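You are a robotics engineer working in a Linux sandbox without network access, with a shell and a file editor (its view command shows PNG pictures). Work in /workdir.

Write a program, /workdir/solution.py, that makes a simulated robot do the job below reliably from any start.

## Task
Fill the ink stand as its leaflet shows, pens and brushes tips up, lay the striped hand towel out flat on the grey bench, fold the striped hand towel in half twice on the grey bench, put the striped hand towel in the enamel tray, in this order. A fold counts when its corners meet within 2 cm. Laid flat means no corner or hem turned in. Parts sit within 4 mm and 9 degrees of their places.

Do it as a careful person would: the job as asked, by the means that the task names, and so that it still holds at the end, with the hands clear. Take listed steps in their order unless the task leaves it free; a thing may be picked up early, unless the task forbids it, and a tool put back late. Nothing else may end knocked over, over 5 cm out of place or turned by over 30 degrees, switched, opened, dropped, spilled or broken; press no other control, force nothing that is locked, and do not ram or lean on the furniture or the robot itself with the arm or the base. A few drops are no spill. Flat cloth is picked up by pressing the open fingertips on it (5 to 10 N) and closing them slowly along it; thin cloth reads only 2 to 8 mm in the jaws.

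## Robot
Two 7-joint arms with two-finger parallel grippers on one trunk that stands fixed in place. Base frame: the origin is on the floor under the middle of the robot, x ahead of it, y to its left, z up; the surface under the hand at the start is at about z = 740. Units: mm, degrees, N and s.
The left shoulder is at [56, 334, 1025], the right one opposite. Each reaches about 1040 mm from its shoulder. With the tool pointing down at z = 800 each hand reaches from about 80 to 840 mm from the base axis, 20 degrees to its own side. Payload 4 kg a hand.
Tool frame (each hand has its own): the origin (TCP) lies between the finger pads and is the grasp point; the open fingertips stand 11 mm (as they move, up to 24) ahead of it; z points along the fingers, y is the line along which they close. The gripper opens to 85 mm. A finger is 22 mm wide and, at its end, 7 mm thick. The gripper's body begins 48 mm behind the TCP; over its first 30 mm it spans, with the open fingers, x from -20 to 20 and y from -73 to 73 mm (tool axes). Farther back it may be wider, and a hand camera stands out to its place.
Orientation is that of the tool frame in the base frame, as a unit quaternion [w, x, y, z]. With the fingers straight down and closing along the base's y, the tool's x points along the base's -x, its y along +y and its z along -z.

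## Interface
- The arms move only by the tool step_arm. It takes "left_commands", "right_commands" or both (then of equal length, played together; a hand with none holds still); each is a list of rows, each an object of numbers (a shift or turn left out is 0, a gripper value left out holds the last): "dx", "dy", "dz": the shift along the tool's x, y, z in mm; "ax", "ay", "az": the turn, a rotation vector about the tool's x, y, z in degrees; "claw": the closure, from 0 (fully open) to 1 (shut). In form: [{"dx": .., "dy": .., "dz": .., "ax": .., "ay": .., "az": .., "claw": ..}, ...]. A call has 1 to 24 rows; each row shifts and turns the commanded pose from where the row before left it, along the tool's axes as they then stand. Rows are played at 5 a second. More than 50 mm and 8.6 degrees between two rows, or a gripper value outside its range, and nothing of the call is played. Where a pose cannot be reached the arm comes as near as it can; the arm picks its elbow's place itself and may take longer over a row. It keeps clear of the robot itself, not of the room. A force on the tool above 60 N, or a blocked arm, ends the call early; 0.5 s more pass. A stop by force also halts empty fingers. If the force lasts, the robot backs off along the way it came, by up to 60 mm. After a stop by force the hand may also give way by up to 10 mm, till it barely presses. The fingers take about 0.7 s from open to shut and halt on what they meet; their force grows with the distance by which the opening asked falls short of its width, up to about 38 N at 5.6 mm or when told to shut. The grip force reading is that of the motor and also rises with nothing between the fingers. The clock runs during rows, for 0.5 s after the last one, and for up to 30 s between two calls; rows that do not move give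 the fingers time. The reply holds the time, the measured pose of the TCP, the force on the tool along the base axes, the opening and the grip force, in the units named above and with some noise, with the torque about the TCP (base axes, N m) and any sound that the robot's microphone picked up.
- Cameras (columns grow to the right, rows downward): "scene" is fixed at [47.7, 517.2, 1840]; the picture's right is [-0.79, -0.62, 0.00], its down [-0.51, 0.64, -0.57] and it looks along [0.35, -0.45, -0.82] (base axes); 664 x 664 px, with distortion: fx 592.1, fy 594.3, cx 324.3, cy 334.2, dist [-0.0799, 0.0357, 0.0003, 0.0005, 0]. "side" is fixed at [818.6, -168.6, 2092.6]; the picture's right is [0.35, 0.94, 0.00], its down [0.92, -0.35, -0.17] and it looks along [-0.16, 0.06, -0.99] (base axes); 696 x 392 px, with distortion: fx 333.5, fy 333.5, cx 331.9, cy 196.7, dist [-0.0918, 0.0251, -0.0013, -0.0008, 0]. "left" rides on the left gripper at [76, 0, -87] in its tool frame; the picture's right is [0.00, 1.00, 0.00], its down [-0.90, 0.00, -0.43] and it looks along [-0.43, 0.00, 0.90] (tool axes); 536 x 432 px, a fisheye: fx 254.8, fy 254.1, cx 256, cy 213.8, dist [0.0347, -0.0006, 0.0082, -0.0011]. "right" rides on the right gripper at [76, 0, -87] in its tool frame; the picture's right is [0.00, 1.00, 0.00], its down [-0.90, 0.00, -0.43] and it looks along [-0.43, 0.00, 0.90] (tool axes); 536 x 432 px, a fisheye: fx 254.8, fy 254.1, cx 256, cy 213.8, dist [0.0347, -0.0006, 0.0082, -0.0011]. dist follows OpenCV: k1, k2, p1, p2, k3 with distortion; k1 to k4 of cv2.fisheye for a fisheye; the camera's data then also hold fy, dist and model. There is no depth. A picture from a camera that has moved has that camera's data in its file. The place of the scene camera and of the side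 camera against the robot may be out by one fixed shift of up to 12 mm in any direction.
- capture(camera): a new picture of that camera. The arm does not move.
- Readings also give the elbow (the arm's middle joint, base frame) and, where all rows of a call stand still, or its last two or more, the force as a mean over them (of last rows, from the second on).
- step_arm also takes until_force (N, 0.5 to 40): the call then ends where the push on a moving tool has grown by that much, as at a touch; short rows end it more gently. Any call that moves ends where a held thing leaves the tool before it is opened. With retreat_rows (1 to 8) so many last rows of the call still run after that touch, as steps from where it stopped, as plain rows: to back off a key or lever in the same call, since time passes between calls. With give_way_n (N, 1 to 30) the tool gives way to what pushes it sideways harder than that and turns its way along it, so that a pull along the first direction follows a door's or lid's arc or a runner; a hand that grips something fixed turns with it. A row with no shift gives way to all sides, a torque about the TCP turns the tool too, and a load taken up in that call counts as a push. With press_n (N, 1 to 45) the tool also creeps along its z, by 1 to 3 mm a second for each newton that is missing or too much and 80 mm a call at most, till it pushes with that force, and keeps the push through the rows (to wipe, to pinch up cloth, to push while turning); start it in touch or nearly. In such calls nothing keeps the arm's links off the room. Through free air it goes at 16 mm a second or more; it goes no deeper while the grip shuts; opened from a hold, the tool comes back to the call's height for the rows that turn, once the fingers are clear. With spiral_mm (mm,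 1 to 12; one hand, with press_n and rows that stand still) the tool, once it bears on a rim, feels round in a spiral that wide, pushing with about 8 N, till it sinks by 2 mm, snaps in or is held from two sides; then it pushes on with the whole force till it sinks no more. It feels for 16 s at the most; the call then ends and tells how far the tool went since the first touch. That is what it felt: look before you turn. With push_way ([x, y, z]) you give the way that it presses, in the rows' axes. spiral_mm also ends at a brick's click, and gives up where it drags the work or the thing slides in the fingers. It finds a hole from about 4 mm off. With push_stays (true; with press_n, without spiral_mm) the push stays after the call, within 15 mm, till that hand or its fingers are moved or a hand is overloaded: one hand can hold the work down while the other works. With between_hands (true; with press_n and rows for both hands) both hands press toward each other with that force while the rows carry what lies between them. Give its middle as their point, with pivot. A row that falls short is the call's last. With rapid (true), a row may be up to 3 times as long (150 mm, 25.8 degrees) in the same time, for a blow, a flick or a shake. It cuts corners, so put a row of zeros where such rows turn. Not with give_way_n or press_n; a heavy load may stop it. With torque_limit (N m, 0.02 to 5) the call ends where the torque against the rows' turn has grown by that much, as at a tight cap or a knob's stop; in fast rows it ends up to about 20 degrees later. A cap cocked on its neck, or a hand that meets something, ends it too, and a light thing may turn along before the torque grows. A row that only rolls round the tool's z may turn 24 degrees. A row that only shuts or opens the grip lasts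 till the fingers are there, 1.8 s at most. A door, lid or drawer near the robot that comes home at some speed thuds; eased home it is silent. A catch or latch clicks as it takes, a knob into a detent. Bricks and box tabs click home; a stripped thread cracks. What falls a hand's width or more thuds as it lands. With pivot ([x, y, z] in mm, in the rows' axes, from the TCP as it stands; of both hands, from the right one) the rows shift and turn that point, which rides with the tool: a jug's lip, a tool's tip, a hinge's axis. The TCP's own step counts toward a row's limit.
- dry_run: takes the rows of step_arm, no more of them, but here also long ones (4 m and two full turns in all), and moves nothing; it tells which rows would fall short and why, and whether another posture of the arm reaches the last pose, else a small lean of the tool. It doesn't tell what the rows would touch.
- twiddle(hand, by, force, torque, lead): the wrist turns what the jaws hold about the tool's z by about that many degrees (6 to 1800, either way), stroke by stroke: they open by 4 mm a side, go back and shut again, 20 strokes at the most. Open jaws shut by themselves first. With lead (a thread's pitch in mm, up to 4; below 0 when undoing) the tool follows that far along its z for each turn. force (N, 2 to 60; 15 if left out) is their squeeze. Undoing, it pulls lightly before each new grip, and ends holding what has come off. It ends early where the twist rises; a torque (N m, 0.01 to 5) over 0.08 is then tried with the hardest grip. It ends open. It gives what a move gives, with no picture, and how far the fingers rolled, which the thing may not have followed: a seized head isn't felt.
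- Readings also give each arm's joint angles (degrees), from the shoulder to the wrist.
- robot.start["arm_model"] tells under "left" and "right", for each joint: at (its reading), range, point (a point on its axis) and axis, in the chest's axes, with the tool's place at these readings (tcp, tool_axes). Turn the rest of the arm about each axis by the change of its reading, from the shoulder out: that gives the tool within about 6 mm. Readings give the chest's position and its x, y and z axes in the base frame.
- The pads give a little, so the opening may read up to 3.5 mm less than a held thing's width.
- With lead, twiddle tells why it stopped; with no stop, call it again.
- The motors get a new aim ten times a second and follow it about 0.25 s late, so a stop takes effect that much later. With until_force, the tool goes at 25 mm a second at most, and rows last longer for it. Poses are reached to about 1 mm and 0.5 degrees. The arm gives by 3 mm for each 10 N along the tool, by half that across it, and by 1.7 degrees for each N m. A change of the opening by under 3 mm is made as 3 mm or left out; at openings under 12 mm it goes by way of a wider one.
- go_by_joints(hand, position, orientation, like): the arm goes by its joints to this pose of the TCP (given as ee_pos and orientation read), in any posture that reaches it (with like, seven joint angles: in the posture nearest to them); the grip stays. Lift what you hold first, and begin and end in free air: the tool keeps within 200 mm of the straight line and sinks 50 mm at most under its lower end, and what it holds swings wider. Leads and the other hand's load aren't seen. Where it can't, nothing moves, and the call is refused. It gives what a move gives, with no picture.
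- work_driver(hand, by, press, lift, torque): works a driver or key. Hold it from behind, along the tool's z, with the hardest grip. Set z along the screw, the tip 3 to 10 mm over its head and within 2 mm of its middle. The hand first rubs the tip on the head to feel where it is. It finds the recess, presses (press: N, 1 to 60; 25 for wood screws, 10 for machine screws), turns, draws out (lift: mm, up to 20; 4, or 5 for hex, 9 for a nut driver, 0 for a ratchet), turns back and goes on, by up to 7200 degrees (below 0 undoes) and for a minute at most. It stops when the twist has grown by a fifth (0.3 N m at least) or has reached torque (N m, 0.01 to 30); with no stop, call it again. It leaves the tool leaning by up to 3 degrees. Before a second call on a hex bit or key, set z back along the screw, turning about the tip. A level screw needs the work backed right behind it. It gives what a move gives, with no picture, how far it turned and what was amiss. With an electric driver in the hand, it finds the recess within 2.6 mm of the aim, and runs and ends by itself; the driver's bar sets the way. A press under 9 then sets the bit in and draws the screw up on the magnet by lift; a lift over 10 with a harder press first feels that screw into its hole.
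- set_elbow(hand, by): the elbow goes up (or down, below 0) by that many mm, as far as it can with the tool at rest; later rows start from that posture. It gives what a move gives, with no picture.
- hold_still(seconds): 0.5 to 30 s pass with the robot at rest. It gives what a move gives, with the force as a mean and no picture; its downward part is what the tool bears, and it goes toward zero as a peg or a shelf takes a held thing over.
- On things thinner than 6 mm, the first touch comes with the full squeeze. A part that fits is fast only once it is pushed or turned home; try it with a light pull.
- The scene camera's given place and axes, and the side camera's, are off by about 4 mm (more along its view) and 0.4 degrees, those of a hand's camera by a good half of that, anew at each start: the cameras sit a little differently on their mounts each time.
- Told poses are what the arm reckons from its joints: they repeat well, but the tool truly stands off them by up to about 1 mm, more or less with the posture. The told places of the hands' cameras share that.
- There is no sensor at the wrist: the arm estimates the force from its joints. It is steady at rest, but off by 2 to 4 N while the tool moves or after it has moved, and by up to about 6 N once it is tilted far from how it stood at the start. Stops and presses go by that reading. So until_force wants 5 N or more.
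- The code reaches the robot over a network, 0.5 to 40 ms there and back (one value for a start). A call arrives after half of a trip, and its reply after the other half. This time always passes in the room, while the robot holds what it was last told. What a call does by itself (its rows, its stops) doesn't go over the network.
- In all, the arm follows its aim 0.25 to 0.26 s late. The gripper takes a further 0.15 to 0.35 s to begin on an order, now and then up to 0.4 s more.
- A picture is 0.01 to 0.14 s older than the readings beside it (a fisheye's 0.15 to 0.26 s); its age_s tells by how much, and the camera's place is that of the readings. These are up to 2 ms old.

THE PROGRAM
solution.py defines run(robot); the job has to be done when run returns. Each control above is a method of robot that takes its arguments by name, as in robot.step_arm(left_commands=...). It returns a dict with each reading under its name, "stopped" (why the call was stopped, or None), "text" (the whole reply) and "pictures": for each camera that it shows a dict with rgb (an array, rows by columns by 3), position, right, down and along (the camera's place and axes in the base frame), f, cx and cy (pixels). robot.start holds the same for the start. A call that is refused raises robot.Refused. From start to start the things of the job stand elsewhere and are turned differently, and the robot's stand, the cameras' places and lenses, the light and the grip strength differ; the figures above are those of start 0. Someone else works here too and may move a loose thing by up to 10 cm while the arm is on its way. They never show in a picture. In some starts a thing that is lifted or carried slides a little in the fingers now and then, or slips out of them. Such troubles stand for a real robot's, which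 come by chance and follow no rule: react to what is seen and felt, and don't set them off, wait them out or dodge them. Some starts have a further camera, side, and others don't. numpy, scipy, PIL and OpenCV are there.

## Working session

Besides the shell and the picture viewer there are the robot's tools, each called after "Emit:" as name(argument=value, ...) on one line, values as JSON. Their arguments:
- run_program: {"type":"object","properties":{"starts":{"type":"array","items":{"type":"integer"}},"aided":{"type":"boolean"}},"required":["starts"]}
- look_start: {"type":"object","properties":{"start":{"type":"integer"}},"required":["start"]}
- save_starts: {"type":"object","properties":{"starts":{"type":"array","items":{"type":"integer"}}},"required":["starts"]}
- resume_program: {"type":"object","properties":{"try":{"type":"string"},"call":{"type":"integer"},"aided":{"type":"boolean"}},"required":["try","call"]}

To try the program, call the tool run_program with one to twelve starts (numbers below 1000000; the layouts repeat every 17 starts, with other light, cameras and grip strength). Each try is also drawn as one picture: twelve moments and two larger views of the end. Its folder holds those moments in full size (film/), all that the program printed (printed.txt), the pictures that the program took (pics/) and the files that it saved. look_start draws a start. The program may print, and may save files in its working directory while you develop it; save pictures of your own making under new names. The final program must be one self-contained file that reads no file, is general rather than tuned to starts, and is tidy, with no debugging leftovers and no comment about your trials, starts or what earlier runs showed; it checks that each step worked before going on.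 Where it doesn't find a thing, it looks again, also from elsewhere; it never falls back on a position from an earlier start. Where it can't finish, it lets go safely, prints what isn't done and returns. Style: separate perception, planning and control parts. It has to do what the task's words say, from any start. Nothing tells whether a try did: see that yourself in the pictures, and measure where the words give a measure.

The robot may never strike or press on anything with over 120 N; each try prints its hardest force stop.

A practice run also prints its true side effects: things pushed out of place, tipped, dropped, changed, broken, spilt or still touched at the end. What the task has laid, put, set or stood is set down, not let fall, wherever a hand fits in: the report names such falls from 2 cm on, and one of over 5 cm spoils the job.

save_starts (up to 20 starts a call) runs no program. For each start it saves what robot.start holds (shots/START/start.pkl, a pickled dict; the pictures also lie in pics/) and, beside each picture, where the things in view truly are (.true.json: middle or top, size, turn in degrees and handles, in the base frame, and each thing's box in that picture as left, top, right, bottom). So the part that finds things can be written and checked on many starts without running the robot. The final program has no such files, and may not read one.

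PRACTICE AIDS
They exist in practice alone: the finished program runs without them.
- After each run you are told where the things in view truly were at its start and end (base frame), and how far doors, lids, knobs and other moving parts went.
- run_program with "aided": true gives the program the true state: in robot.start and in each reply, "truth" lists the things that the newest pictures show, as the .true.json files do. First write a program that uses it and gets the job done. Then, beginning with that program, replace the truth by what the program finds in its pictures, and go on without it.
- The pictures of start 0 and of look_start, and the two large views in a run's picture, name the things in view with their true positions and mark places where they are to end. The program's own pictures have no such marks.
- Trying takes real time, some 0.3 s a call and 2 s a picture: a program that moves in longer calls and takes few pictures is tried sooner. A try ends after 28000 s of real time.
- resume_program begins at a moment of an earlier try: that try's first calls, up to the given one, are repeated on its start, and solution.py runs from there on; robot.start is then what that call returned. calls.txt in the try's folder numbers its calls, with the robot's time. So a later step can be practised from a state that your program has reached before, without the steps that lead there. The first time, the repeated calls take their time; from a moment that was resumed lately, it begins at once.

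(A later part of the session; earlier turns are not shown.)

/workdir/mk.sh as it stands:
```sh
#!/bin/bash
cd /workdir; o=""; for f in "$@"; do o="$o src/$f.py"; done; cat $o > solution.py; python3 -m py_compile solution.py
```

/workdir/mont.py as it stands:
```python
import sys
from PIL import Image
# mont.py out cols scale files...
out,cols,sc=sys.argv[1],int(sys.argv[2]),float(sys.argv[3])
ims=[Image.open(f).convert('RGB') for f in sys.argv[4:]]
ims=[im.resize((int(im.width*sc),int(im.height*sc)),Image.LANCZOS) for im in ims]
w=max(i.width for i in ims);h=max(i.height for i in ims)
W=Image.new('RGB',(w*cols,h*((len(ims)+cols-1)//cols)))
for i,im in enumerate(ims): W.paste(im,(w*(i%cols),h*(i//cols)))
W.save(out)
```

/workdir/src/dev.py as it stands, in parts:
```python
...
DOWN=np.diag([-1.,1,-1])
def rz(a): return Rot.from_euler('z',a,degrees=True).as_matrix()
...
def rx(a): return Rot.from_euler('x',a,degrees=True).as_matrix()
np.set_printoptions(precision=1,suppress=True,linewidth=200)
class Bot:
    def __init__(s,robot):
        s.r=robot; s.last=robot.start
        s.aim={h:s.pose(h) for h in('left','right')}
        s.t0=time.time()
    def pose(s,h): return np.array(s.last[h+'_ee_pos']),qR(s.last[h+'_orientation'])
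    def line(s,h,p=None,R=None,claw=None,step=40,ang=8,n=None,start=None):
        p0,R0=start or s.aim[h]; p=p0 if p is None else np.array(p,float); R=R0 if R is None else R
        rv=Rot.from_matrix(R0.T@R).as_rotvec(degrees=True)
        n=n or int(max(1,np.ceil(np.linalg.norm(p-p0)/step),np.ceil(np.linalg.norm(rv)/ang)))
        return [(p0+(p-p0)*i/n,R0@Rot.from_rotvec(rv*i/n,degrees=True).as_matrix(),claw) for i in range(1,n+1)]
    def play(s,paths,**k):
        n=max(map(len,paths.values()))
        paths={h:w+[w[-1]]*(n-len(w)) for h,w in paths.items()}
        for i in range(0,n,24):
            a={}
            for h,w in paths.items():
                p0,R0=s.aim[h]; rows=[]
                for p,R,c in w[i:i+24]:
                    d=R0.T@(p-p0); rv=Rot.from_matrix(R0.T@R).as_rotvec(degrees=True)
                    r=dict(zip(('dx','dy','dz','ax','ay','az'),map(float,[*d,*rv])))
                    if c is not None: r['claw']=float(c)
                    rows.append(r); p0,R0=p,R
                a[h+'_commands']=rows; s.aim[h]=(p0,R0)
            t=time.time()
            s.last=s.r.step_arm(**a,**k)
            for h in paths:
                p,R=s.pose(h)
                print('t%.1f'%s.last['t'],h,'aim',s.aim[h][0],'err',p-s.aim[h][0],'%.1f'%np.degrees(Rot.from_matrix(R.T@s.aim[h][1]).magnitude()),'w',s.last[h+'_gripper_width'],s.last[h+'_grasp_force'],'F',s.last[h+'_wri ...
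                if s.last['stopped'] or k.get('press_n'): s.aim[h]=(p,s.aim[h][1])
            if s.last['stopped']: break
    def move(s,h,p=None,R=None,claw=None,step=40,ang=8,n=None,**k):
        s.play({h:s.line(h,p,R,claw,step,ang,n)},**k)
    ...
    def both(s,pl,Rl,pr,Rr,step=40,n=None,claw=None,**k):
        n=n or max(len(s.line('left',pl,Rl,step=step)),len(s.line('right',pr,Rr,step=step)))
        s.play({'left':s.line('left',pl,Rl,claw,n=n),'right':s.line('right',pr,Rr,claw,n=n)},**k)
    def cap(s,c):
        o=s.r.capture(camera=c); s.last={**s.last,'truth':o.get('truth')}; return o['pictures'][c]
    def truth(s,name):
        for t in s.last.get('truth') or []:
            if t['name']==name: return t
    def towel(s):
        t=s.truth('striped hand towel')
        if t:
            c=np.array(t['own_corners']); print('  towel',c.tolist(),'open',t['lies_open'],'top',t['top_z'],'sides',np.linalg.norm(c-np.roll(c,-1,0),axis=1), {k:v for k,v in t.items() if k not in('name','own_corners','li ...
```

Emit:
run_program(starts=[0,4,5], aided=true)

```text
start 0: the program ran to its end; ended at 23 s after 19 calls; force stops 0; side effects: studio towel is still touched; picture: runs/003_start0/film.png
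truly, at the start (base frame, mm): ink stand middle [611.0, -91.0, 753.0], turned -88.0 degrees; black ink bottle middle [573.0, 121.0, 767.0], turned 173.0 degrees; red ink bottle middle [510.0, 210.0, 776.0], turned 140.0 degrees; blue ink bottle middle [513.0, 38.0, 767.0], turned 111.0 degrees; rinsing pot middle [354.0, 93.0, 766.0], turned 96.0 degrees; green dip pen middle [400.0, 264.0, 764.0], turned 0.0 degrees; orange dip pen middle [314.0, 264.0, 764.0], turned 0.0 degrees; purple ink brush middle [443.0, 264.0, 764.0], turned 0.0 degrees; yellow ink brush middle [357.0, 264.0, 764.0], turned 0.0 degrees; striped hand towel middle [462.0, -129.0, 759.0], its own corners [[419.0, -226.0, 741.0], [402.0, -89.0, 741.0], [450.0, -117.0, 813.0], [540.0, -206.0, 741.0]], 27% lying open; grey bench top [636.0, -66.0, 740.0], turned -90.0 degrees; towel tray top [411.0, -347.0, 744.0], turned -81.0 degrees; pen board middle [446.0, 264.0, 749.0], turned -90.0 degrees; enamel tray middle [411.0, -347.0, 752.0], turned -81.0 degrees
truly, at the end (base frame, mm): ink stand middle [611.0, -91.0, 753.0], turned -88.0 degrees; black ink bottle middle [573.0, 121.0, 767.0], turned 173.0 degrees; red ink bottle middle [510.0, 210.0, 776.0], turned 140.0 degrees; blue ink bottle middle [513.0, 38.0, 767.0], turned 111.0 degrees; rinsing pot middle [354.0, 93.0, 766.0], turned 96.0 degrees; green dip pen middle [400.0, 264.0, 764.0], turned 0.0 degrees; orange dip pen middle [314.0, 264.0, 764.0], turned 0.0 degrees; purple ink brush middle [443.0, 264.0, 764.0], turned 0.0 degrees; yellow ink brush middle [357.0, 264.0, 764.0], turned 0.0 degrees; striped hand towel middle [378.0, -148.0, 1019.0], its own corners [[392.0, -150.0, 1234.0], [368.0, -234.0, 907.0], [392.0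, -105.0, 1006.0], [421.0, -115.0, 991.0]], 13% lying open; grey bench top [636.0, -66.0, 740.0], turned -90.0 degrees; towel tray top [411.0, -347.0, 744.0], turned -81.0 degrees; pen board middle [446.0, 264.0, 749.0], turned -90.0 degrees
 1.1, 1.4] None wall 2.7
t10.9 right aim [ 425.1 -212.3  770. ] err [-0.7  0.1 -5.5] 0.3 w 43.2 0.1 F [0.2, 0.3, 3.9] None wall 5.2
t14.1 right aim [ 424.4 -212.2  764.5] err [0.6 0.3 1.7] 0.5 w 1.4 38.2 F [-0.3, 2.3, 6.2] None wall 11.6
  towel [[416.0, -212.0, 753.0], [401.0, -92.0, 741.0], [450.0, -127.0, 810.0], [542.0, -208.0, 741.0]] open 0.27 top 810.0 sides [121.5  91.6 140.7 126.6] {}
  towel [[416.0, -212.0, 753.0], [401.0, -92.0, 741.0], [450.0, -127.0, 810.0], [542.0, -208.0, 741.0]] open 0.27 top 810.0 sides [121.5  91.6 140.7 126.6] {}
t15.4 right aim [ 425.  -211.9  866.2] err [-0.6 -0.6 -1.9] 0.3 w 1.4 37.5 F [-0.1, 0.5, 0.5] None wall 5.3
  towel [[415.0, -213.0, 851.0], [400.0, -91.0, 741.0], [450.0, -126.0, 809.0], [542.0, -208.0, 741.0]] open 0.27 top 852.0 sides [165.   91.4 140.8 168.1] {}
t18.7 right aim [ 400. -150. 1250.] err [ 0.2 -0.3 -2.4] 0.3 w 1.4 38.0 F [-0.6, 1.4, -0.3] None wall 13.3
  towel [[392.0, -150.0, 1234.0], [374.0, -244.0, 910.0], [377.0, -109.0, 1006.0], [393.0, -107.0, 991.0]] open 0.13 top 1236.0 sides [337.8 165.7  22.  246.8] {}
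  towel [[392.0, -150.0, 1234.0], [390.0, -240.0, 909.0], [381.0, -105.0, 1007.0], [395.0, -103.0, 992.0]] open 0.13 top 1235.0 sides [337.2 167.1  20.6 246.5] {}
t22.6 left aim [ 400.  150. 1000.] err [0.3 4.2 2.3] 3.0 w 85.3 0.0 F [-0.3, 2.1, 1.9] None wall 11.0
  towel [[392.0, -150.0, 1234.0], [369.0, -234.0, 907.0], [392.0, -104.0, 1006.0], [421.0, -115.0, 991.0]] open 0.13 top 1235.0 sides [338.4 165.   34.5 247.2] {}
t: 22.6
left_ee_pos: [400.3, 154.2, 1002.3]
left_orientation: [0.372, 0.585, 0.617, -0.372]
left_wrist_force: [-0.3, 2.1, 1.9]
left_wrist_torque: [0.07, -0.11, 0.02]
left_gripper_width: 85.3
left_grasp_force: 0.0
left_joint angles: [-16.6, 118.1, -175.1, 122.3, 76.1, 111.3, 175.3]
left_elbow: [411.2, 453.1, 826.9]
left hand out of reach, approached as far as the arm can: row 14 (row 14: joint 3, 7 at its end (1 is at the shoulder); short by 5.0 mm and 3.0 degrees)
right_ee_pos: [400.5, -150.5, 1247.2]
right_orientation: [-0.001, 0.0, 1.0, 0.002]
right_wrist_force: [0.1, 0.7, 0.0]
right_wrist_torque: [-0.01, 0.0, -0.02]
right_gripper_width: 1.4
right_grasp_force: 37.8
right_joint angles: [2.3, 16.8, -41.6, 53.0, 11.9, 113.8, 142.2]
right_elbow: [178.1, -332.0, 1429.0]
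left joints allow a turn about the tool's z of: [0.0, -360.0]
chest position: [-0.0, -0.1, 1024.8]
chest axes: [[1.0, -0.0001, 0.0], [0.0001, 1.0, 0.0001], [0.0, -0.0001, 1.0]]
wall 1798158885.8850458

start 4: the program ran to its end; ended at 22 s after 19 calls; force stops 0; side effects: studio towel is still touched; picture: runs/003_start4/film.png
truly, at the start (base frame, mm): ink stand middle [629.0, -116.0, 753.0], turned -87.0 degrees; black ink bottle middle [526.0, 336.0, 771.0], turned -30.0 degrees; red ink bottle middle [519.0, -4.0, 767.0], turned 71.0 degrees; blue ink bottle middle [328.0, 55.0, 767.0], turned -20.0 degrees; rinsing pot middle [515.0, 418.0, 766.0], turned 74.0 degrees; green dip pen middle [400.0, 214.0, 764.0], turned 0.0 degrees; orange dip pen middle [314.0, 214.0, 764.0], turned 0.0 degrees; purple ink brush middle [443.0, 214.0, 764.0], turned 0.0 degrees; yellow ink brush middle [357.0, 214.0, 764.0], turned 0.0 degrees; striped hand towel middle [403.0, -103.0, 761.0], its own corners [[358.0, -192.0, 741.0], [338.0, -51.0, 741.0], [359.0, -81.0, 790.0], [483.0, -204.0, 741.0]], 28% lying open; grey bench top [636.0, -116.0, 740.0], turned -90.0 degrees; towel tray top [410.0, -418.0, 744.0], turned -106.0 degrees; pen board middle [446.0, 214.0, 749.0], turned -90.0 degrees; enamel tray middle [410.0, -418.0, 752.0], turned -106.0 degrees
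truly, at the end (base frame, mm): ink stand middle [629.0, -116.0, 753.0], turned -87.0 degrees; black ink bottle middle [526.0, 336.0, 771.0], turned -30.0 degrees; red ink bottle middle [519.0, -4.0, 767.0], turned 71.0 degrees; blue ink bottle middle [328.0, 55.0, 767.0], turned -20.0 degrees; rinsing pot middle [515.0, 418.0, 766.0], turned 74.0 degrees; green dip pen middle [400.0, 214.0, 764.0], turned 0.0 degrees; orange dip pen middle [314.0, 214.0, 764.0], turned 0.0 degrees; purple ink brush middle [443.0, 214.0, 764.0], turned 0.0 degrees; yellow ink brush middle [357.0, 214.0, 764.0], turned 0.0 degrees; striped hand towel middle [383.0, -152.0, 1030.0], its own corners [[412.0, -191.0, 1037.0], [371.0, -96.0, 831.0], [455.0, -149.0, 900.0], [404.0, -151.0, 1223.0]], 15% lying open; grey bench top [636.0, -116.0, 740.0], turned -90.0 degrees; towel tray top [410.0, -418.0, 744.0], turned -106.0 degrees; pen board middle [446.0, 214.0, 749.0], turned -90.0 degrees
 42.8 0.1 F [-1.9, 0.3, 0.6] None wall 1.5
t10.1 right aim [ 473.7 -192.2  770. ] err [ 0.  -0.3 -6.7] 0.2 w 42.8 0.6 F [-2.2, 0.3, 5.5] None wall 3.9
t13.7 right aim [ 473.7 -192.5  763.3] err [0.6 1.  2.2] 0.4 w 2.4 28.6 F [-2.0, 1.1, 7.1] None wall 10.2
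  towel [[357.0, -195.0, 741.0], [338.0, -51.0, 741.0], [363.0, -85.0, 794.0], [479.0, -192.0, 741.0]] open 0.3 top 806.0 sides [145.2  67.7 166.5 122. ] {}
  towel [[357.0, -195.0, 741.0], [338.0, -51.0, 741.0], [363.0, -85.0, 794.0], [479.0, -192.0, 741.0]] open 0.3 top 806.0 sides [145.2  67.7 166.5 122. ] {}
t15.0 right aim [ 474.3 -191.5  865.5] err [-0.7 -1.  -3.3] 0.0 w 2.4 28.5 F [-1.8, 0.1, -2.1] None wall 5.2
  towel [[331.0, -197.0, 743.0], [338.0, -51.0, 741.0], [373.0, -99.0, 793.0], [478.0, -193.0, 838.0]] open 0.32 top 859.0 sides [146.2  78.9 147.9 175.1] {}
t18.3 right aim [ 400. -150. 1250.] err [-0.7 -0.6 -3.2] 0.2 w 2.4 28.5 F [-2.5, -0.4, -0.7] None wall 13.1
  towel [[392.0, -191.0, 1034.0], [381.0, -89.0, 832.0], [451.0, -156.0, 900.0], [404.0, -151.0, 1223.0]] open 0.15 top 1243.0 sides [226.6 118.4 326.4 193.6] {}
  towel [[394.0, -191.0, 1035.0], [374.0, -95.0, 832.0], [449.0, -155.0, 899.0], [404.0, -151.0, 1223.0]] open 0.15 top 1244.0 sides [225.4 117.1 327.1 192.5] {}
t22.3 left aim [ 400.  150. 1000.] err [1.  4.5 1.4] 3.0 w 85.2 0.1 F [0.7, -0.9, 0.3] None wall 12.4
  towel [[412.0, -191.0, 1037.0], [371.0, -96.0, 831.0], [455.0, -149.0, 900.0], [404.0, -151.0, 1223.0]] open 0.15 top 1243.0 sides [230.5 120.9 327.  190.4] {}
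t: 22.3
left_ee_pos: [401.0, 154.5, 1001.4]
left_orientation: [0.374, 0.583, 0.617, -0.373]
left_wrist_force: [0.7, -0.9, 0.3]
left_wrist_torque: [0.4, 0.19, -0.2]
left_gripper_width: 85.2
left_grasp_force: 0.1
left_joint angles: [-16.5, 118.3, -175.4, 122.4, 76.2, 111.4, 175.2]
left_elbow: [410.0, 452.9, 825.0]
left hand out of reach, approached as far as the arm can: row 14 (row 14: joint 3, 7 at its end (1 is at the shoulder); short by 5.0 mm and 3.0 degrees)
right_ee_pos: [399.4, -150.4, 1246.7]
right_orientation: [0.0, 0.0, 1.0, 0.0]
right_wrist_force: [-2.1, 0.7, -0.2]
right_wrist_torque: [-0.05, -0.17, 0.15]
right_gripper_width: 2.4
right_grasp_force: 28.5
right_joint angles: [1.0, 17.1, -44.4, 53.3, 13.0, 113.8, 141.3]
right_elbow: [179.8, -335.0, 1427.8]
left joints allow a turn about the tool's z of: [0.0, -360.0]
chest position: [0.1, 0.0, 1024.8]
chest axes: [[1.0, -0.0001, 0.0], [0.0001, 1.0, 0.0], [0.0, 0.0, 1.0]]
wall 1798158870.5868735

start 5: the program ran to its end; ended at 24 s after 19 calls; force stops 0; side effects: studio towel is still touched; picture: runs/003_start5/film.png
truly, at the start (base frame, mm): ink stand middle [595.0, -133.0, 753.0], turned -91.0 degrees; black ink bottle middle [555.0, 386.0, 767.0], turned -17.0 degrees; red ink bottle middle [404.0, 14.0, 767.0], turned 55.0 degrees; blue ink bottle middle [496.0, -1.0, 767.0], turned -21.0 degrees; rinsing pot middle [605.0, 59.0, 766.0], turned -117.0 degrees; green dip pen middle [350.0, 214.0, 764.0], turned 0.0 degrees; orange dip pen middle [264.0, 214.0, 764.0], turned 0.0 degrees; purple ink brush middle [393.0, 214.0, 764.0], turned 0.0 degrees; yellow ink brush middle [307.0, 214.0, 764.0], turned 0.0 degrees; striped hand towel middle [421.0, -167.0, 760.0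], its own corners [[389.0, -258.0, 742.0], [346.0, -129.0, 741.0], [479.0, -118.0, 808.0], [502.0, -243.0, 741.0]], 28% lying open; grey bench top [586.0, -116.0, 740.0], turned -90.0 degrees; towel tray top [364.0, -427.0, 744.0], turned -93.0 degrees; pen board middle [396.0, 214.0, 749.0], turned -90.0 degrees; enamel tray middle [364.0, -427.0, 752.0], turned -93.0 degrees
truly, at the end (base frame, mm): ink stand middle [595.0, -133.0, 753.0], turned -91.0 degrees; black ink bottle middle [555.0, 386.0, 767.0], turned -17.0 degrees; red ink bottle middle [404.0, 14.0, 767.0], turned 55.0 degrees; blue ink bottle middle [496.0, -1.0, 767.0], turned -21.0 degrees; rinsing pot middle [605.0, 59.0, 766.0], turned -117.0 degrees; green dip pen middle [350.0, 214.0, 764.0], turned 0.0 degrees; orange dip pen middle [264.0, 214.0, 764.0], turned 0.0 degrees; purple ink brush middle [393.0, 214.0, 764.0], turned 0.0 degrees; yellow ink brush middle [307.0, 214.0, 764.0], turned 0.0 degrees; striped hand towel middle [402.0, -146.0, 1085.0], its own corners [[401.0, -151.0, 1221.0], [321.0, -207.0, 956.0], [482.0, -129.0, 909.0], [432.0, -207.0, 1137.0]], 12% lying open; grey bench top [586.0, -116.0, 740.0], turned -90.0 degrees; towel tray top [364.0, -427.0, 744.0], turned -93.0 degrees; pen board middle [396.0, 214.0, 749.0], turned -90.0 degrees
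.3, -1.0, 0.6] None wall 2.1
t11.8 right aim [ 394.  -243.8  770. ] err [ 0.9  0.4 -5.3] 0.4 w 43.2 0.8 F [-0.2, -1.0, 7.1] None wall 4.5
t15.0 right aim [ 394.9 -243.4  764.7] err [ 1.2 -0.1  2. ] 0.7 w 2.0 42.8 F [0.6, 0.8, 7.1] None wall 12.4
  towel [[398.0, -244.0, 741.0], [346.0, -130.0, 741.0], [443.0, -190.0, 802.0], [509.0, -253.0, 741.0]] open 0.29 top 802.0 sides [125.3 129.3 109.8 111.4] {}
  towel [[398.0, -244.0, 741.0], [346.0, -130.0, 741.0], [443.0, -190.0, 802.0], [509.0, -253.0, 741.0]] open 0.29 top 802.0 sides [125.3 129.3 109.8 111.4] {}
t16.5 right aim [ 396.1 -243.5  866.7] err [-1.9 -0.6 -2.9] 0.3 w 2.0 42.8 F [0.3, -1.8, -0.7] None wall 7.2
  towel [[396.0, -245.0, 838.0], [346.0, -130.0, 741.0], [451.0, -197.0, 766.0], [413.0, -294.0, 765.0]] open 0.33 top 864.0 sides [158.5 127.  104.2  89.5] {}
t20.0 right aim [ 400. -150. 1250.] err [-1.   0.  -2.1] 0.3 w 2.0 42.7 F [1.1, -0.4, -0.5] None wall 18.1
  towel [[401.0, -151.0, 1222.0], [307.0, -193.0, 957.0], [482.0, -126.0, 909.0], [437.0, -206.0, 1138.0]] open 0.13 top 1247.0 sides [284.3 193.4 246.7 106.7] {}
  towel [[401.0, -151.0, 1221.0], [311.0, -198.0, 956.0], [481.0, -129.0, 908.0], [438.0, -206.0, 1138.0]] open 0.12 top 1247.0 sides [283.8 189.6 246.3 106.2] {}
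t24.4 left aim [ 400.  150. 1000.] err [0.5 3.8 1.4] 2.8 w 85.2 0.1 F [-1.6, 1.5, 0.0] None wall 18.0
  towel [[401.0, -151.0, 1221.0], [321.0, -207.0, 956.0], [482.0, -129.0, 909.0], [432.0, -207.0, 1137.0]] open 0.12 top 1247.0 sides [282.4 185.  246.1 105.6] {}
t: 24.4
left_ee_pos: [400.5, 153.8, 1001.4]
left_orientation: [0.374, 0.584, 0.616, -0.374]
left_wrist_force: [-1.6, 1.5, 0.0]
left_wrist_torque: [0.11, 0.23, 0.01]
left_gripper_width: 85.2
left_grasp_force: 0.1
left_joint angles: [-16.4, 118.5, -175.4, 122.4, 76.2, 111.3, 175.4]
left_elbow: [409.9, 452.0, 825.0]
left hand out of reach, approached as far as the arm can: row 14 (row 14: joint 3, 7 at its end (1 is at the shoulder); short by 5.0 mm and 3.0 degrees)
right_ee_pos: [399.3, -150.1, 1247.5]
right_orientation: [0.001, -0.002, 1.0, -0.002]
right_wrist_force: [1.5, -0.2, 0.4]
right_wrist_torque: [0.08, 0.4, -0.01]
right_gripper_width: 2.0
right_grasp_force: 42.9
right_joint angles: [-2.6, 18.7, -52.6, 53.0, 16.5, 114.5, 138.7]
right_elbow: [190.1, -344.0, 1425.0]
left joints allow a turn about the tool's z of: [0.0, -360.0]
chest position: [0.0, -0.0, 1024.7]
chest axes: [[1.0, 0.0, 0.0], [0.0, 1.0, 0.0], [0.0, 0.0, 1.0]]
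wall 1798158887.3033645
```

```bash
cd /workdir; head -12 runs/003_start0/printed.txt | cut -c1-200; grep -h wall\ 17 runs/003_start*/printed.txt; ls runs/003_start0/pics/*.png; F=""; for s in 0 4 5; do P=runs/003_start$s/pics; F="$F $(ls $P/*_right.png | sed -n 4p) $(ls $P/*_scene.png | tail -1) $(ls $P/*_left.png | tail -1)"; done; python3 mont.py v/a.png 3 0.9 $F
```

```text
wall 1798158816.8208334
  towel [[419.0, -226.0, 741.0], [402.0, -89.0, 741.0], [450.0, -117.0, 813.0], [540.0, -206.0, 741.0]] open 0.27 top 813.0 sides [138.1  91.  145.6 122.6] {}
t1.3 left aim [ 450.  330. 1060.] err [-0.1 -0.1 -0.2] 0.3 w 85.3 0.1 F [-0.7, -0.9, -0.3] None wall 1.2
t2.2 left aim [ 450.  330. 1060.] err [-0.1 -0.1 -0.1] 0.3 w 85.3 0.0 F [-0.8, -0.9, -0.2] None wall 0.9
t3.3 left aim [ 450.  230. 1060.] err [-0.8 -0.6 -0.1] 0.3 w 85.3 0.1 F [0.0, -0.4, 0.1] None wall 1.0
t4.3 left aim [ 450.  230. 1060.] err [-0.4  0.   0. ] 0.3 w 85.3 0.1 F [0.0, -0.3, 0.2] None wall 0.8
t5.4 left aim [ 450.  330. 1060.] err [-0.8  0.5  0.4] 0.3 w 85.3 0.2 F [0.0, 0.4, -0.1] None wall 1.0
t6.3 left aim [ 450.  330. 1060.] err [-0.5  0.1  0. ] 0.3 w 85.3 0.1 F [0.2, 0.2, 0.1] None wall 1.8
t8.2 right aim [ 425.1 -212.3  830. ] err [-0.1  0.1 -0.7] 0.3 w 42.8 0.1 F [-1.1, 0.5, 0.8] None wall 2.5
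t9.4 right aim [ 425.1 -212.3  770. ] err [-0.8  0.1 -0.8] 0.3 w 42.8 0.0 F [-0.2, 1.1, 1.4] None wall 2.7
t10.9 right aim [ 425.1 -212.3  770. ] err [-0.7  0.1 -5.5] 0.3 w 43.2 0.1 F [0.2, 0.3, 3.9] None wall 5.2
t14.1 right aim [ 424.4 -212.2  764.5] err [0.6 0.3 1.7] 0.5 w 1.4 38.2 F [-0.3, 2.3, 6.2] None wall 11.6
wall 1798158816.8208334
wall 1798158885.8850458
wall 1798158805.8376508
wall 1798158870.5868735
wall 1798158803.9508953
wall 1798158887.3033645
runs/003_start0/pics/000_left.png
runs/003_start0/pics/000_right.png
runs/003_start0/pics/000_scene.png
runs/003_start0/pics/000_side.png
runs/003_start0/pics/009_right.png
runs/003_start0/pics/013_right.png
runs/003_start0/pics/015_right.png
runs/003_start0/pics/019_scene.png
runs/003_start0/pics/020_right.png
runs/003_start0/pics/022_left.png
```

View /workdir/v/a.png

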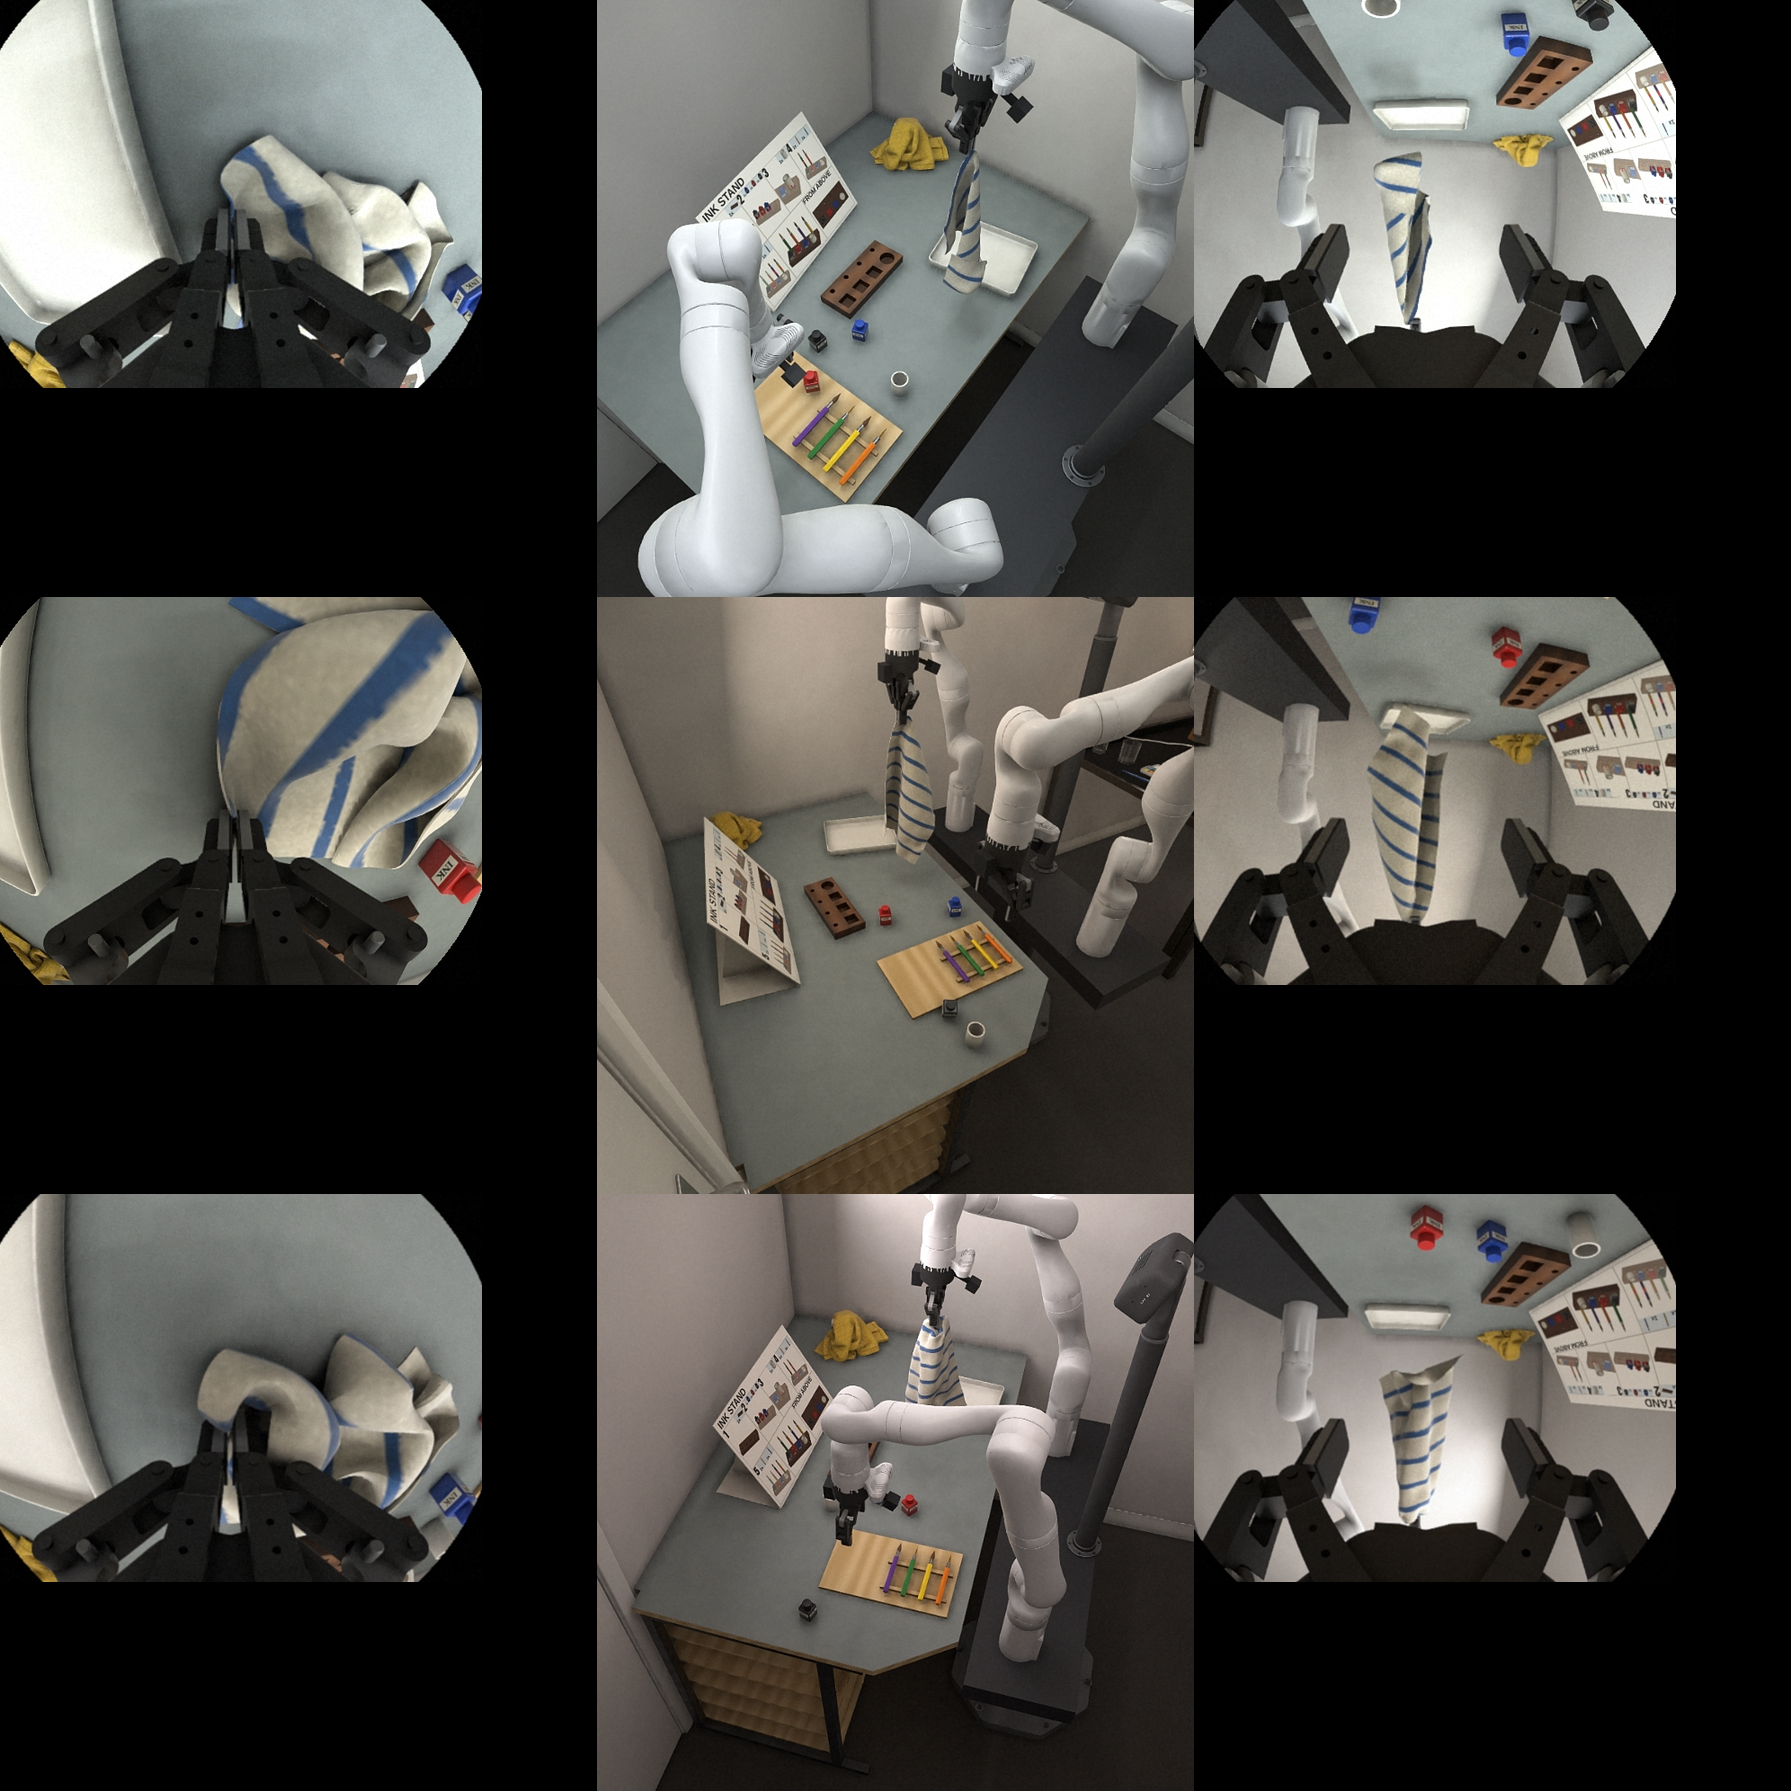

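```bash
cd /workdir
cat > src/cam.py <<'E'
import numpy as np, cv2, json
from PIL import Image
def load(path):
    d=json.load(open(path.replace('.png','.json'))); d['rgb']=np.array(Image.open(path).convert('RGB')); return d
def project(pic,P):
    R=np.array([pic['right'],pic['down'],pic['along']]); q=(np.asarray(P,float)-pic['position'])@R.T
    x,y,z=q[...,0],q[...,1],q[...,2]; k=pic['dist']
    if pic['model']=='fisheye':
        r=np.hypot(x,y)+1e-9; t=np.arctan2(r,z); t2=t*t
        s=t*(1+t2*(k[0]+t2*(k[1]+t2*(k[2]+t2*k[3]))))/r; u,v=x*s,y*s
    else:
        x,y=x/z,y/z; r2=x*x+y*y; s=1+r2*(k[0]+r2*(k[1]+r2*k[4]))
        u=x*s+2*k[2]*x*y+k[3]*(r2+2*x*x); v=y*s+k[2]*(r2+2*y*y)+2*k[3]*x*y
    return np.stack([pic['f']*u+pic['cx'],pic['fy']*v+pic['cy']],-1)
def ortho(pic,c,z,w,h,res,yaw=0):
    a=np.radians(yaw); ex=np.array([np.cos(a),np.sin(a),0]); ey=np.array([-np.sin(a),np.cos(a),0])
    i,j=np.mgrid[0:int(h/res),0:int(w/res)]
    P=np.array([c[0],c[1],z])+((h/2-i*res)[...,None]*ex)+((w/2-j*res)[...,None]*ey)
    uv=project(pic,P).astype(np.float32)
    return cv2.remap(pic['rgb'],uv[...,0],uv[...,1],cv2.INTER_CUBIC)
E
python3 -c "
import sys; sys.path.insert(0,'src')
from cam import *
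def grid(im,res,w,h):
    im=im.copy()
    for x in range(-int(w/2)//10*10,int(w/2)+1,10):
        j=int((w/2-x)/res); cv2.line(im,(j,0),(j,12),(255,255,0),1); 
        if x%20==0: cv2.putText(im,str(x),(j-12,26),0,0.45,(255,255,0))
    for x in range(-int(h/2)//10*10,int(h/2)+1,10):
        i=int((h/2-x)/res); cv2.line(im,(0,i),(12,i),(255,255,0),1); cv2.putText(im,str(x),(14,i+4),0,0.45,(255,255,0))
    return im
p=load('runs/002_start0/pics/010_right.png')
a=grid(ortho(p,(611,-91),766,260,120,0.2,2),0.2,260,120)
p=load('runs/002_start0/pics/016_left.png')
b=grid(ortho(p,(380,264),764,260,120,0.2,0),0.2,260,120)
Image.fromarray(np.vstack([a,b])).save('v/a.png')
"
```

```text
(no output)
```

View /workdir/v/a.png

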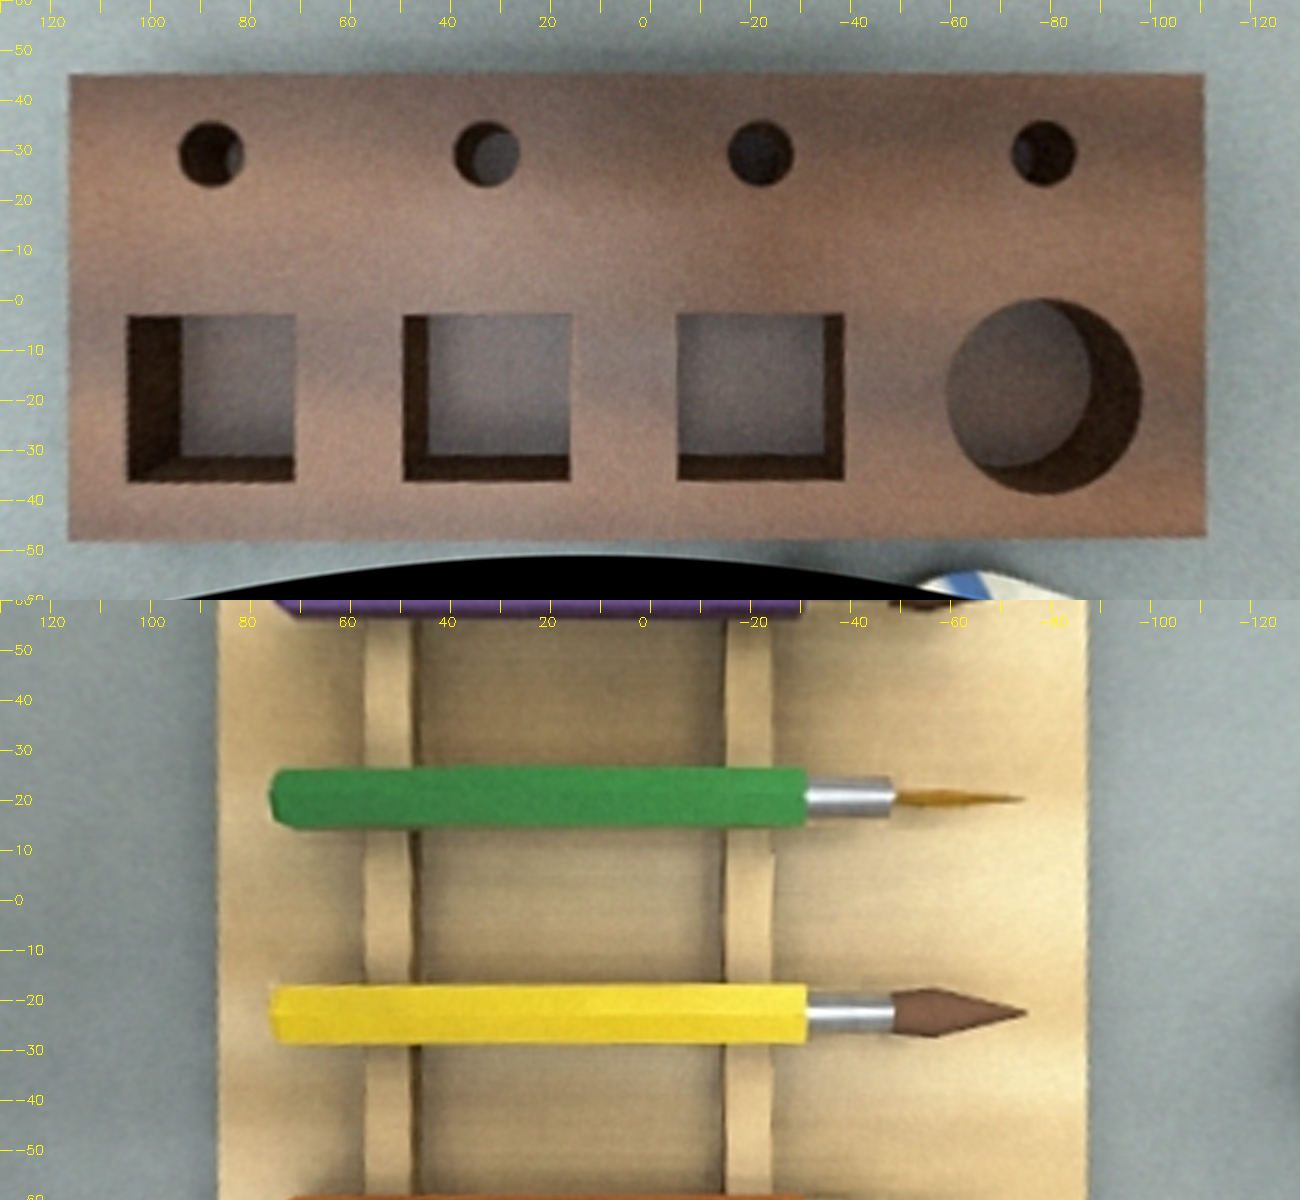

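```bash
cd /workdir
python3 - <<'E'
import re
s=open('/workdir/src/dev.py').read()
s=s.replace("np.set_printoptions(precision=1,suppress=True,linewidth=200)","""np.set_printoptions(precision=1,suppress=True,linewidth=200)
_log=open('log.txt','w',buffering=1)
_print=print
def print(*a): _print(*a,file=_log)
RUN,START=[int(a) for a in __import__('re').findall(r'\\d+',os.path.basename(os.getcwd()))[:2]]
def tool(cam,lean=(0,0)):
    l=np.array(lean,float); return Rot.from_rotvec([-l[1],l[0],0],degrees=True).as_matrix()@rz(cam-180)@DOWN
def unit(v): v=np.array(v,float); return v/np.linalg.norm(v)
def ang(v): return np.degrees(np.arctan2(v[1],v[0]))""")
s=s.replace("""        rv=Rot.from_matrix(R0.T@R).as_rotvec(degrees=True)
        n=n or int(max(1,np.ceil(np.linalg.norm(p-p0)/step),np.ceil(np.linalg.norm(rv)/ang)))
        return [(p0+(p-p0)*i/n,R0@Rot.from_rotvec(rv*i/n,degrees=True).as_matrix(),claw) for i in range(1,n+1)]""",
"""        a0,a1=split(h,R0),split(h,R); d=a1-a0
        n=n or int(max(1,np.ceil(np.linalg.norm(p-p0)/step),np.ceil(1.1*np.linalg.norm(d)/ang)))
        return [(p0+(p-p0)*i/n,tool(a0[0]+d[0]*i/n,a0[1:]+d[1:]*i/n),claw) for i in range(1,n+1)]""")
s=s.replace("class Bot:","""def split(h,R):
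    u=-R[:,2]; t=np.degrees(np.arccos(np.clip(u[2],-1,1))); l=u[:2]/(np.linalg.norm(u[:2])+1e-12)*t
    x=Rot.from_rotvec([l[1],-l[0],0],degrees=True).apply(R[:,0]); m=45 if h=='right' else -45
    return np.array([(ang(x)-m+180)%360-180+m,*l])
class Bot:""")
s=s.replace("s.last['stopped'],'wall","s.last['stopped'],np.round(s.last[h+'_joint angles']).astype(int),[l for l in s.last['text'].split('\\n') if ': [' not in l and len(l)>32],'wall")
s+='''    def pinch(s,hs,claw0,rows=8,press=7):
        s.play({h:[(*s.aim[h],None)]*3 for h in hs},press_n=press)
        s.play({h:[(*s.aim[h],c) for c in np.linspace(claw0,1,rows)] for h in hs},press_n=press)
def camdir(h,close,pref):
    m=45 if h=='right' else -45
    c=[(close+90+180*k-m+180)%360-180+m for k in (0,1)]
    c=[a for a in c if abs(a-m)<135]
    return min(c,key=lambda a:abs((a-pref+180)%360-180))
'''
open('/workdir/src/dev.py','w').write(s)
E
cat > src/x2.py <<'E'
def run(robot):
    b=Bot(robot)
    c=b.towel()
    bench=b.truth('grey bench')['top']; fx=bench[0]-380; cy=bench[1]+25
    ce=np.array(b.truth('striped hand towel')['centre'])
    d=unit((ce-c[0])[:2]); g=c[0][:2]+d*18
    R=tool(camdir('right',ang(d)+90,180))
    b.move('left',[450,300,1050],tool(-150))
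    b.move('right',[*g,830],R,claw=0.5)
    b.move('right',[*g,767],R)
    b.pinch(['right'],0.5); b.cap('right')
    b.move('right',[fx+150,cy-175,860],tool(160),step=25)
    c=b.towel(); ce=np.array(b.truth('striped hand towel')['centre'])
    d=unit((ce-c[1])[:2]); g=c[1][:2]+d*18
    R=tool(camdir('left',ang(d)+90,90))
    b.move('left',[*g,850],R,claw=0.5); b.cap('left')
    b.move('left',[*g,767],R)
    b.pinch(['left'],0.5); b.cap('left'); b.towel()
    b.both([fx+150,cy+130,1100],tool(-150),[fx+150,cy-130,1100],tool(150),step=30); b.towel()
    for w in (150,160,165,170):
        b.both([fx+150,cy+w,1100],None,[fx+150,cy-w,1100],None,n=2); b.both(None,None,None,None,n=3); b.towel()
    b.cap('scene')
    b.both([fx+150,cy+160,1100],None,[fx+150,cy-160,1100],None,n=2)
    w=160
    for dz in (-80,80,-80,80):
        b.aim0=None
    P={h:[] for h in('left','right')}
    for h in P:
        p,R=b.aim[h]
        for dx,dz in ((0,60),(0,-40),(0,-40),(0,60),(0,-40),(0,-40),(0,0),(0,0),(0,0)): P[h].append((p+[dx,0,dz],R,None))
    b.play(P,rapid=True); b.towel(); b.cap('scene')
    b.both([fx+30,cy+w,1030],tool(-150,(10,0)),[fx+30,cy-w,1030],tool(150,(10,0)),step=30); b.towel()
    b.both([fx+255,cy+w,785],tool(-150),[fx+255,cy-w,785],tool(150),step=20); b.towel()
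    b.both([fx+262,cy+w,768],None,[fx+262,cy-w,768],None,step=20); b.towel()
    b.cap('scene')
    b.both(None,None,None,None,n=2,claw=0.5)
    b.both([fx+262,cy+w,850],None,[fx+262,cy-w,850],None,step=20); b.towel()
    b.both([450,300,1050],None,[fx+220,cy,960],tool(170,(20,0)),claw=0); b.cap('right'); b.towel()
E
./mk.sh dev x2
```

```text
(no output)
```

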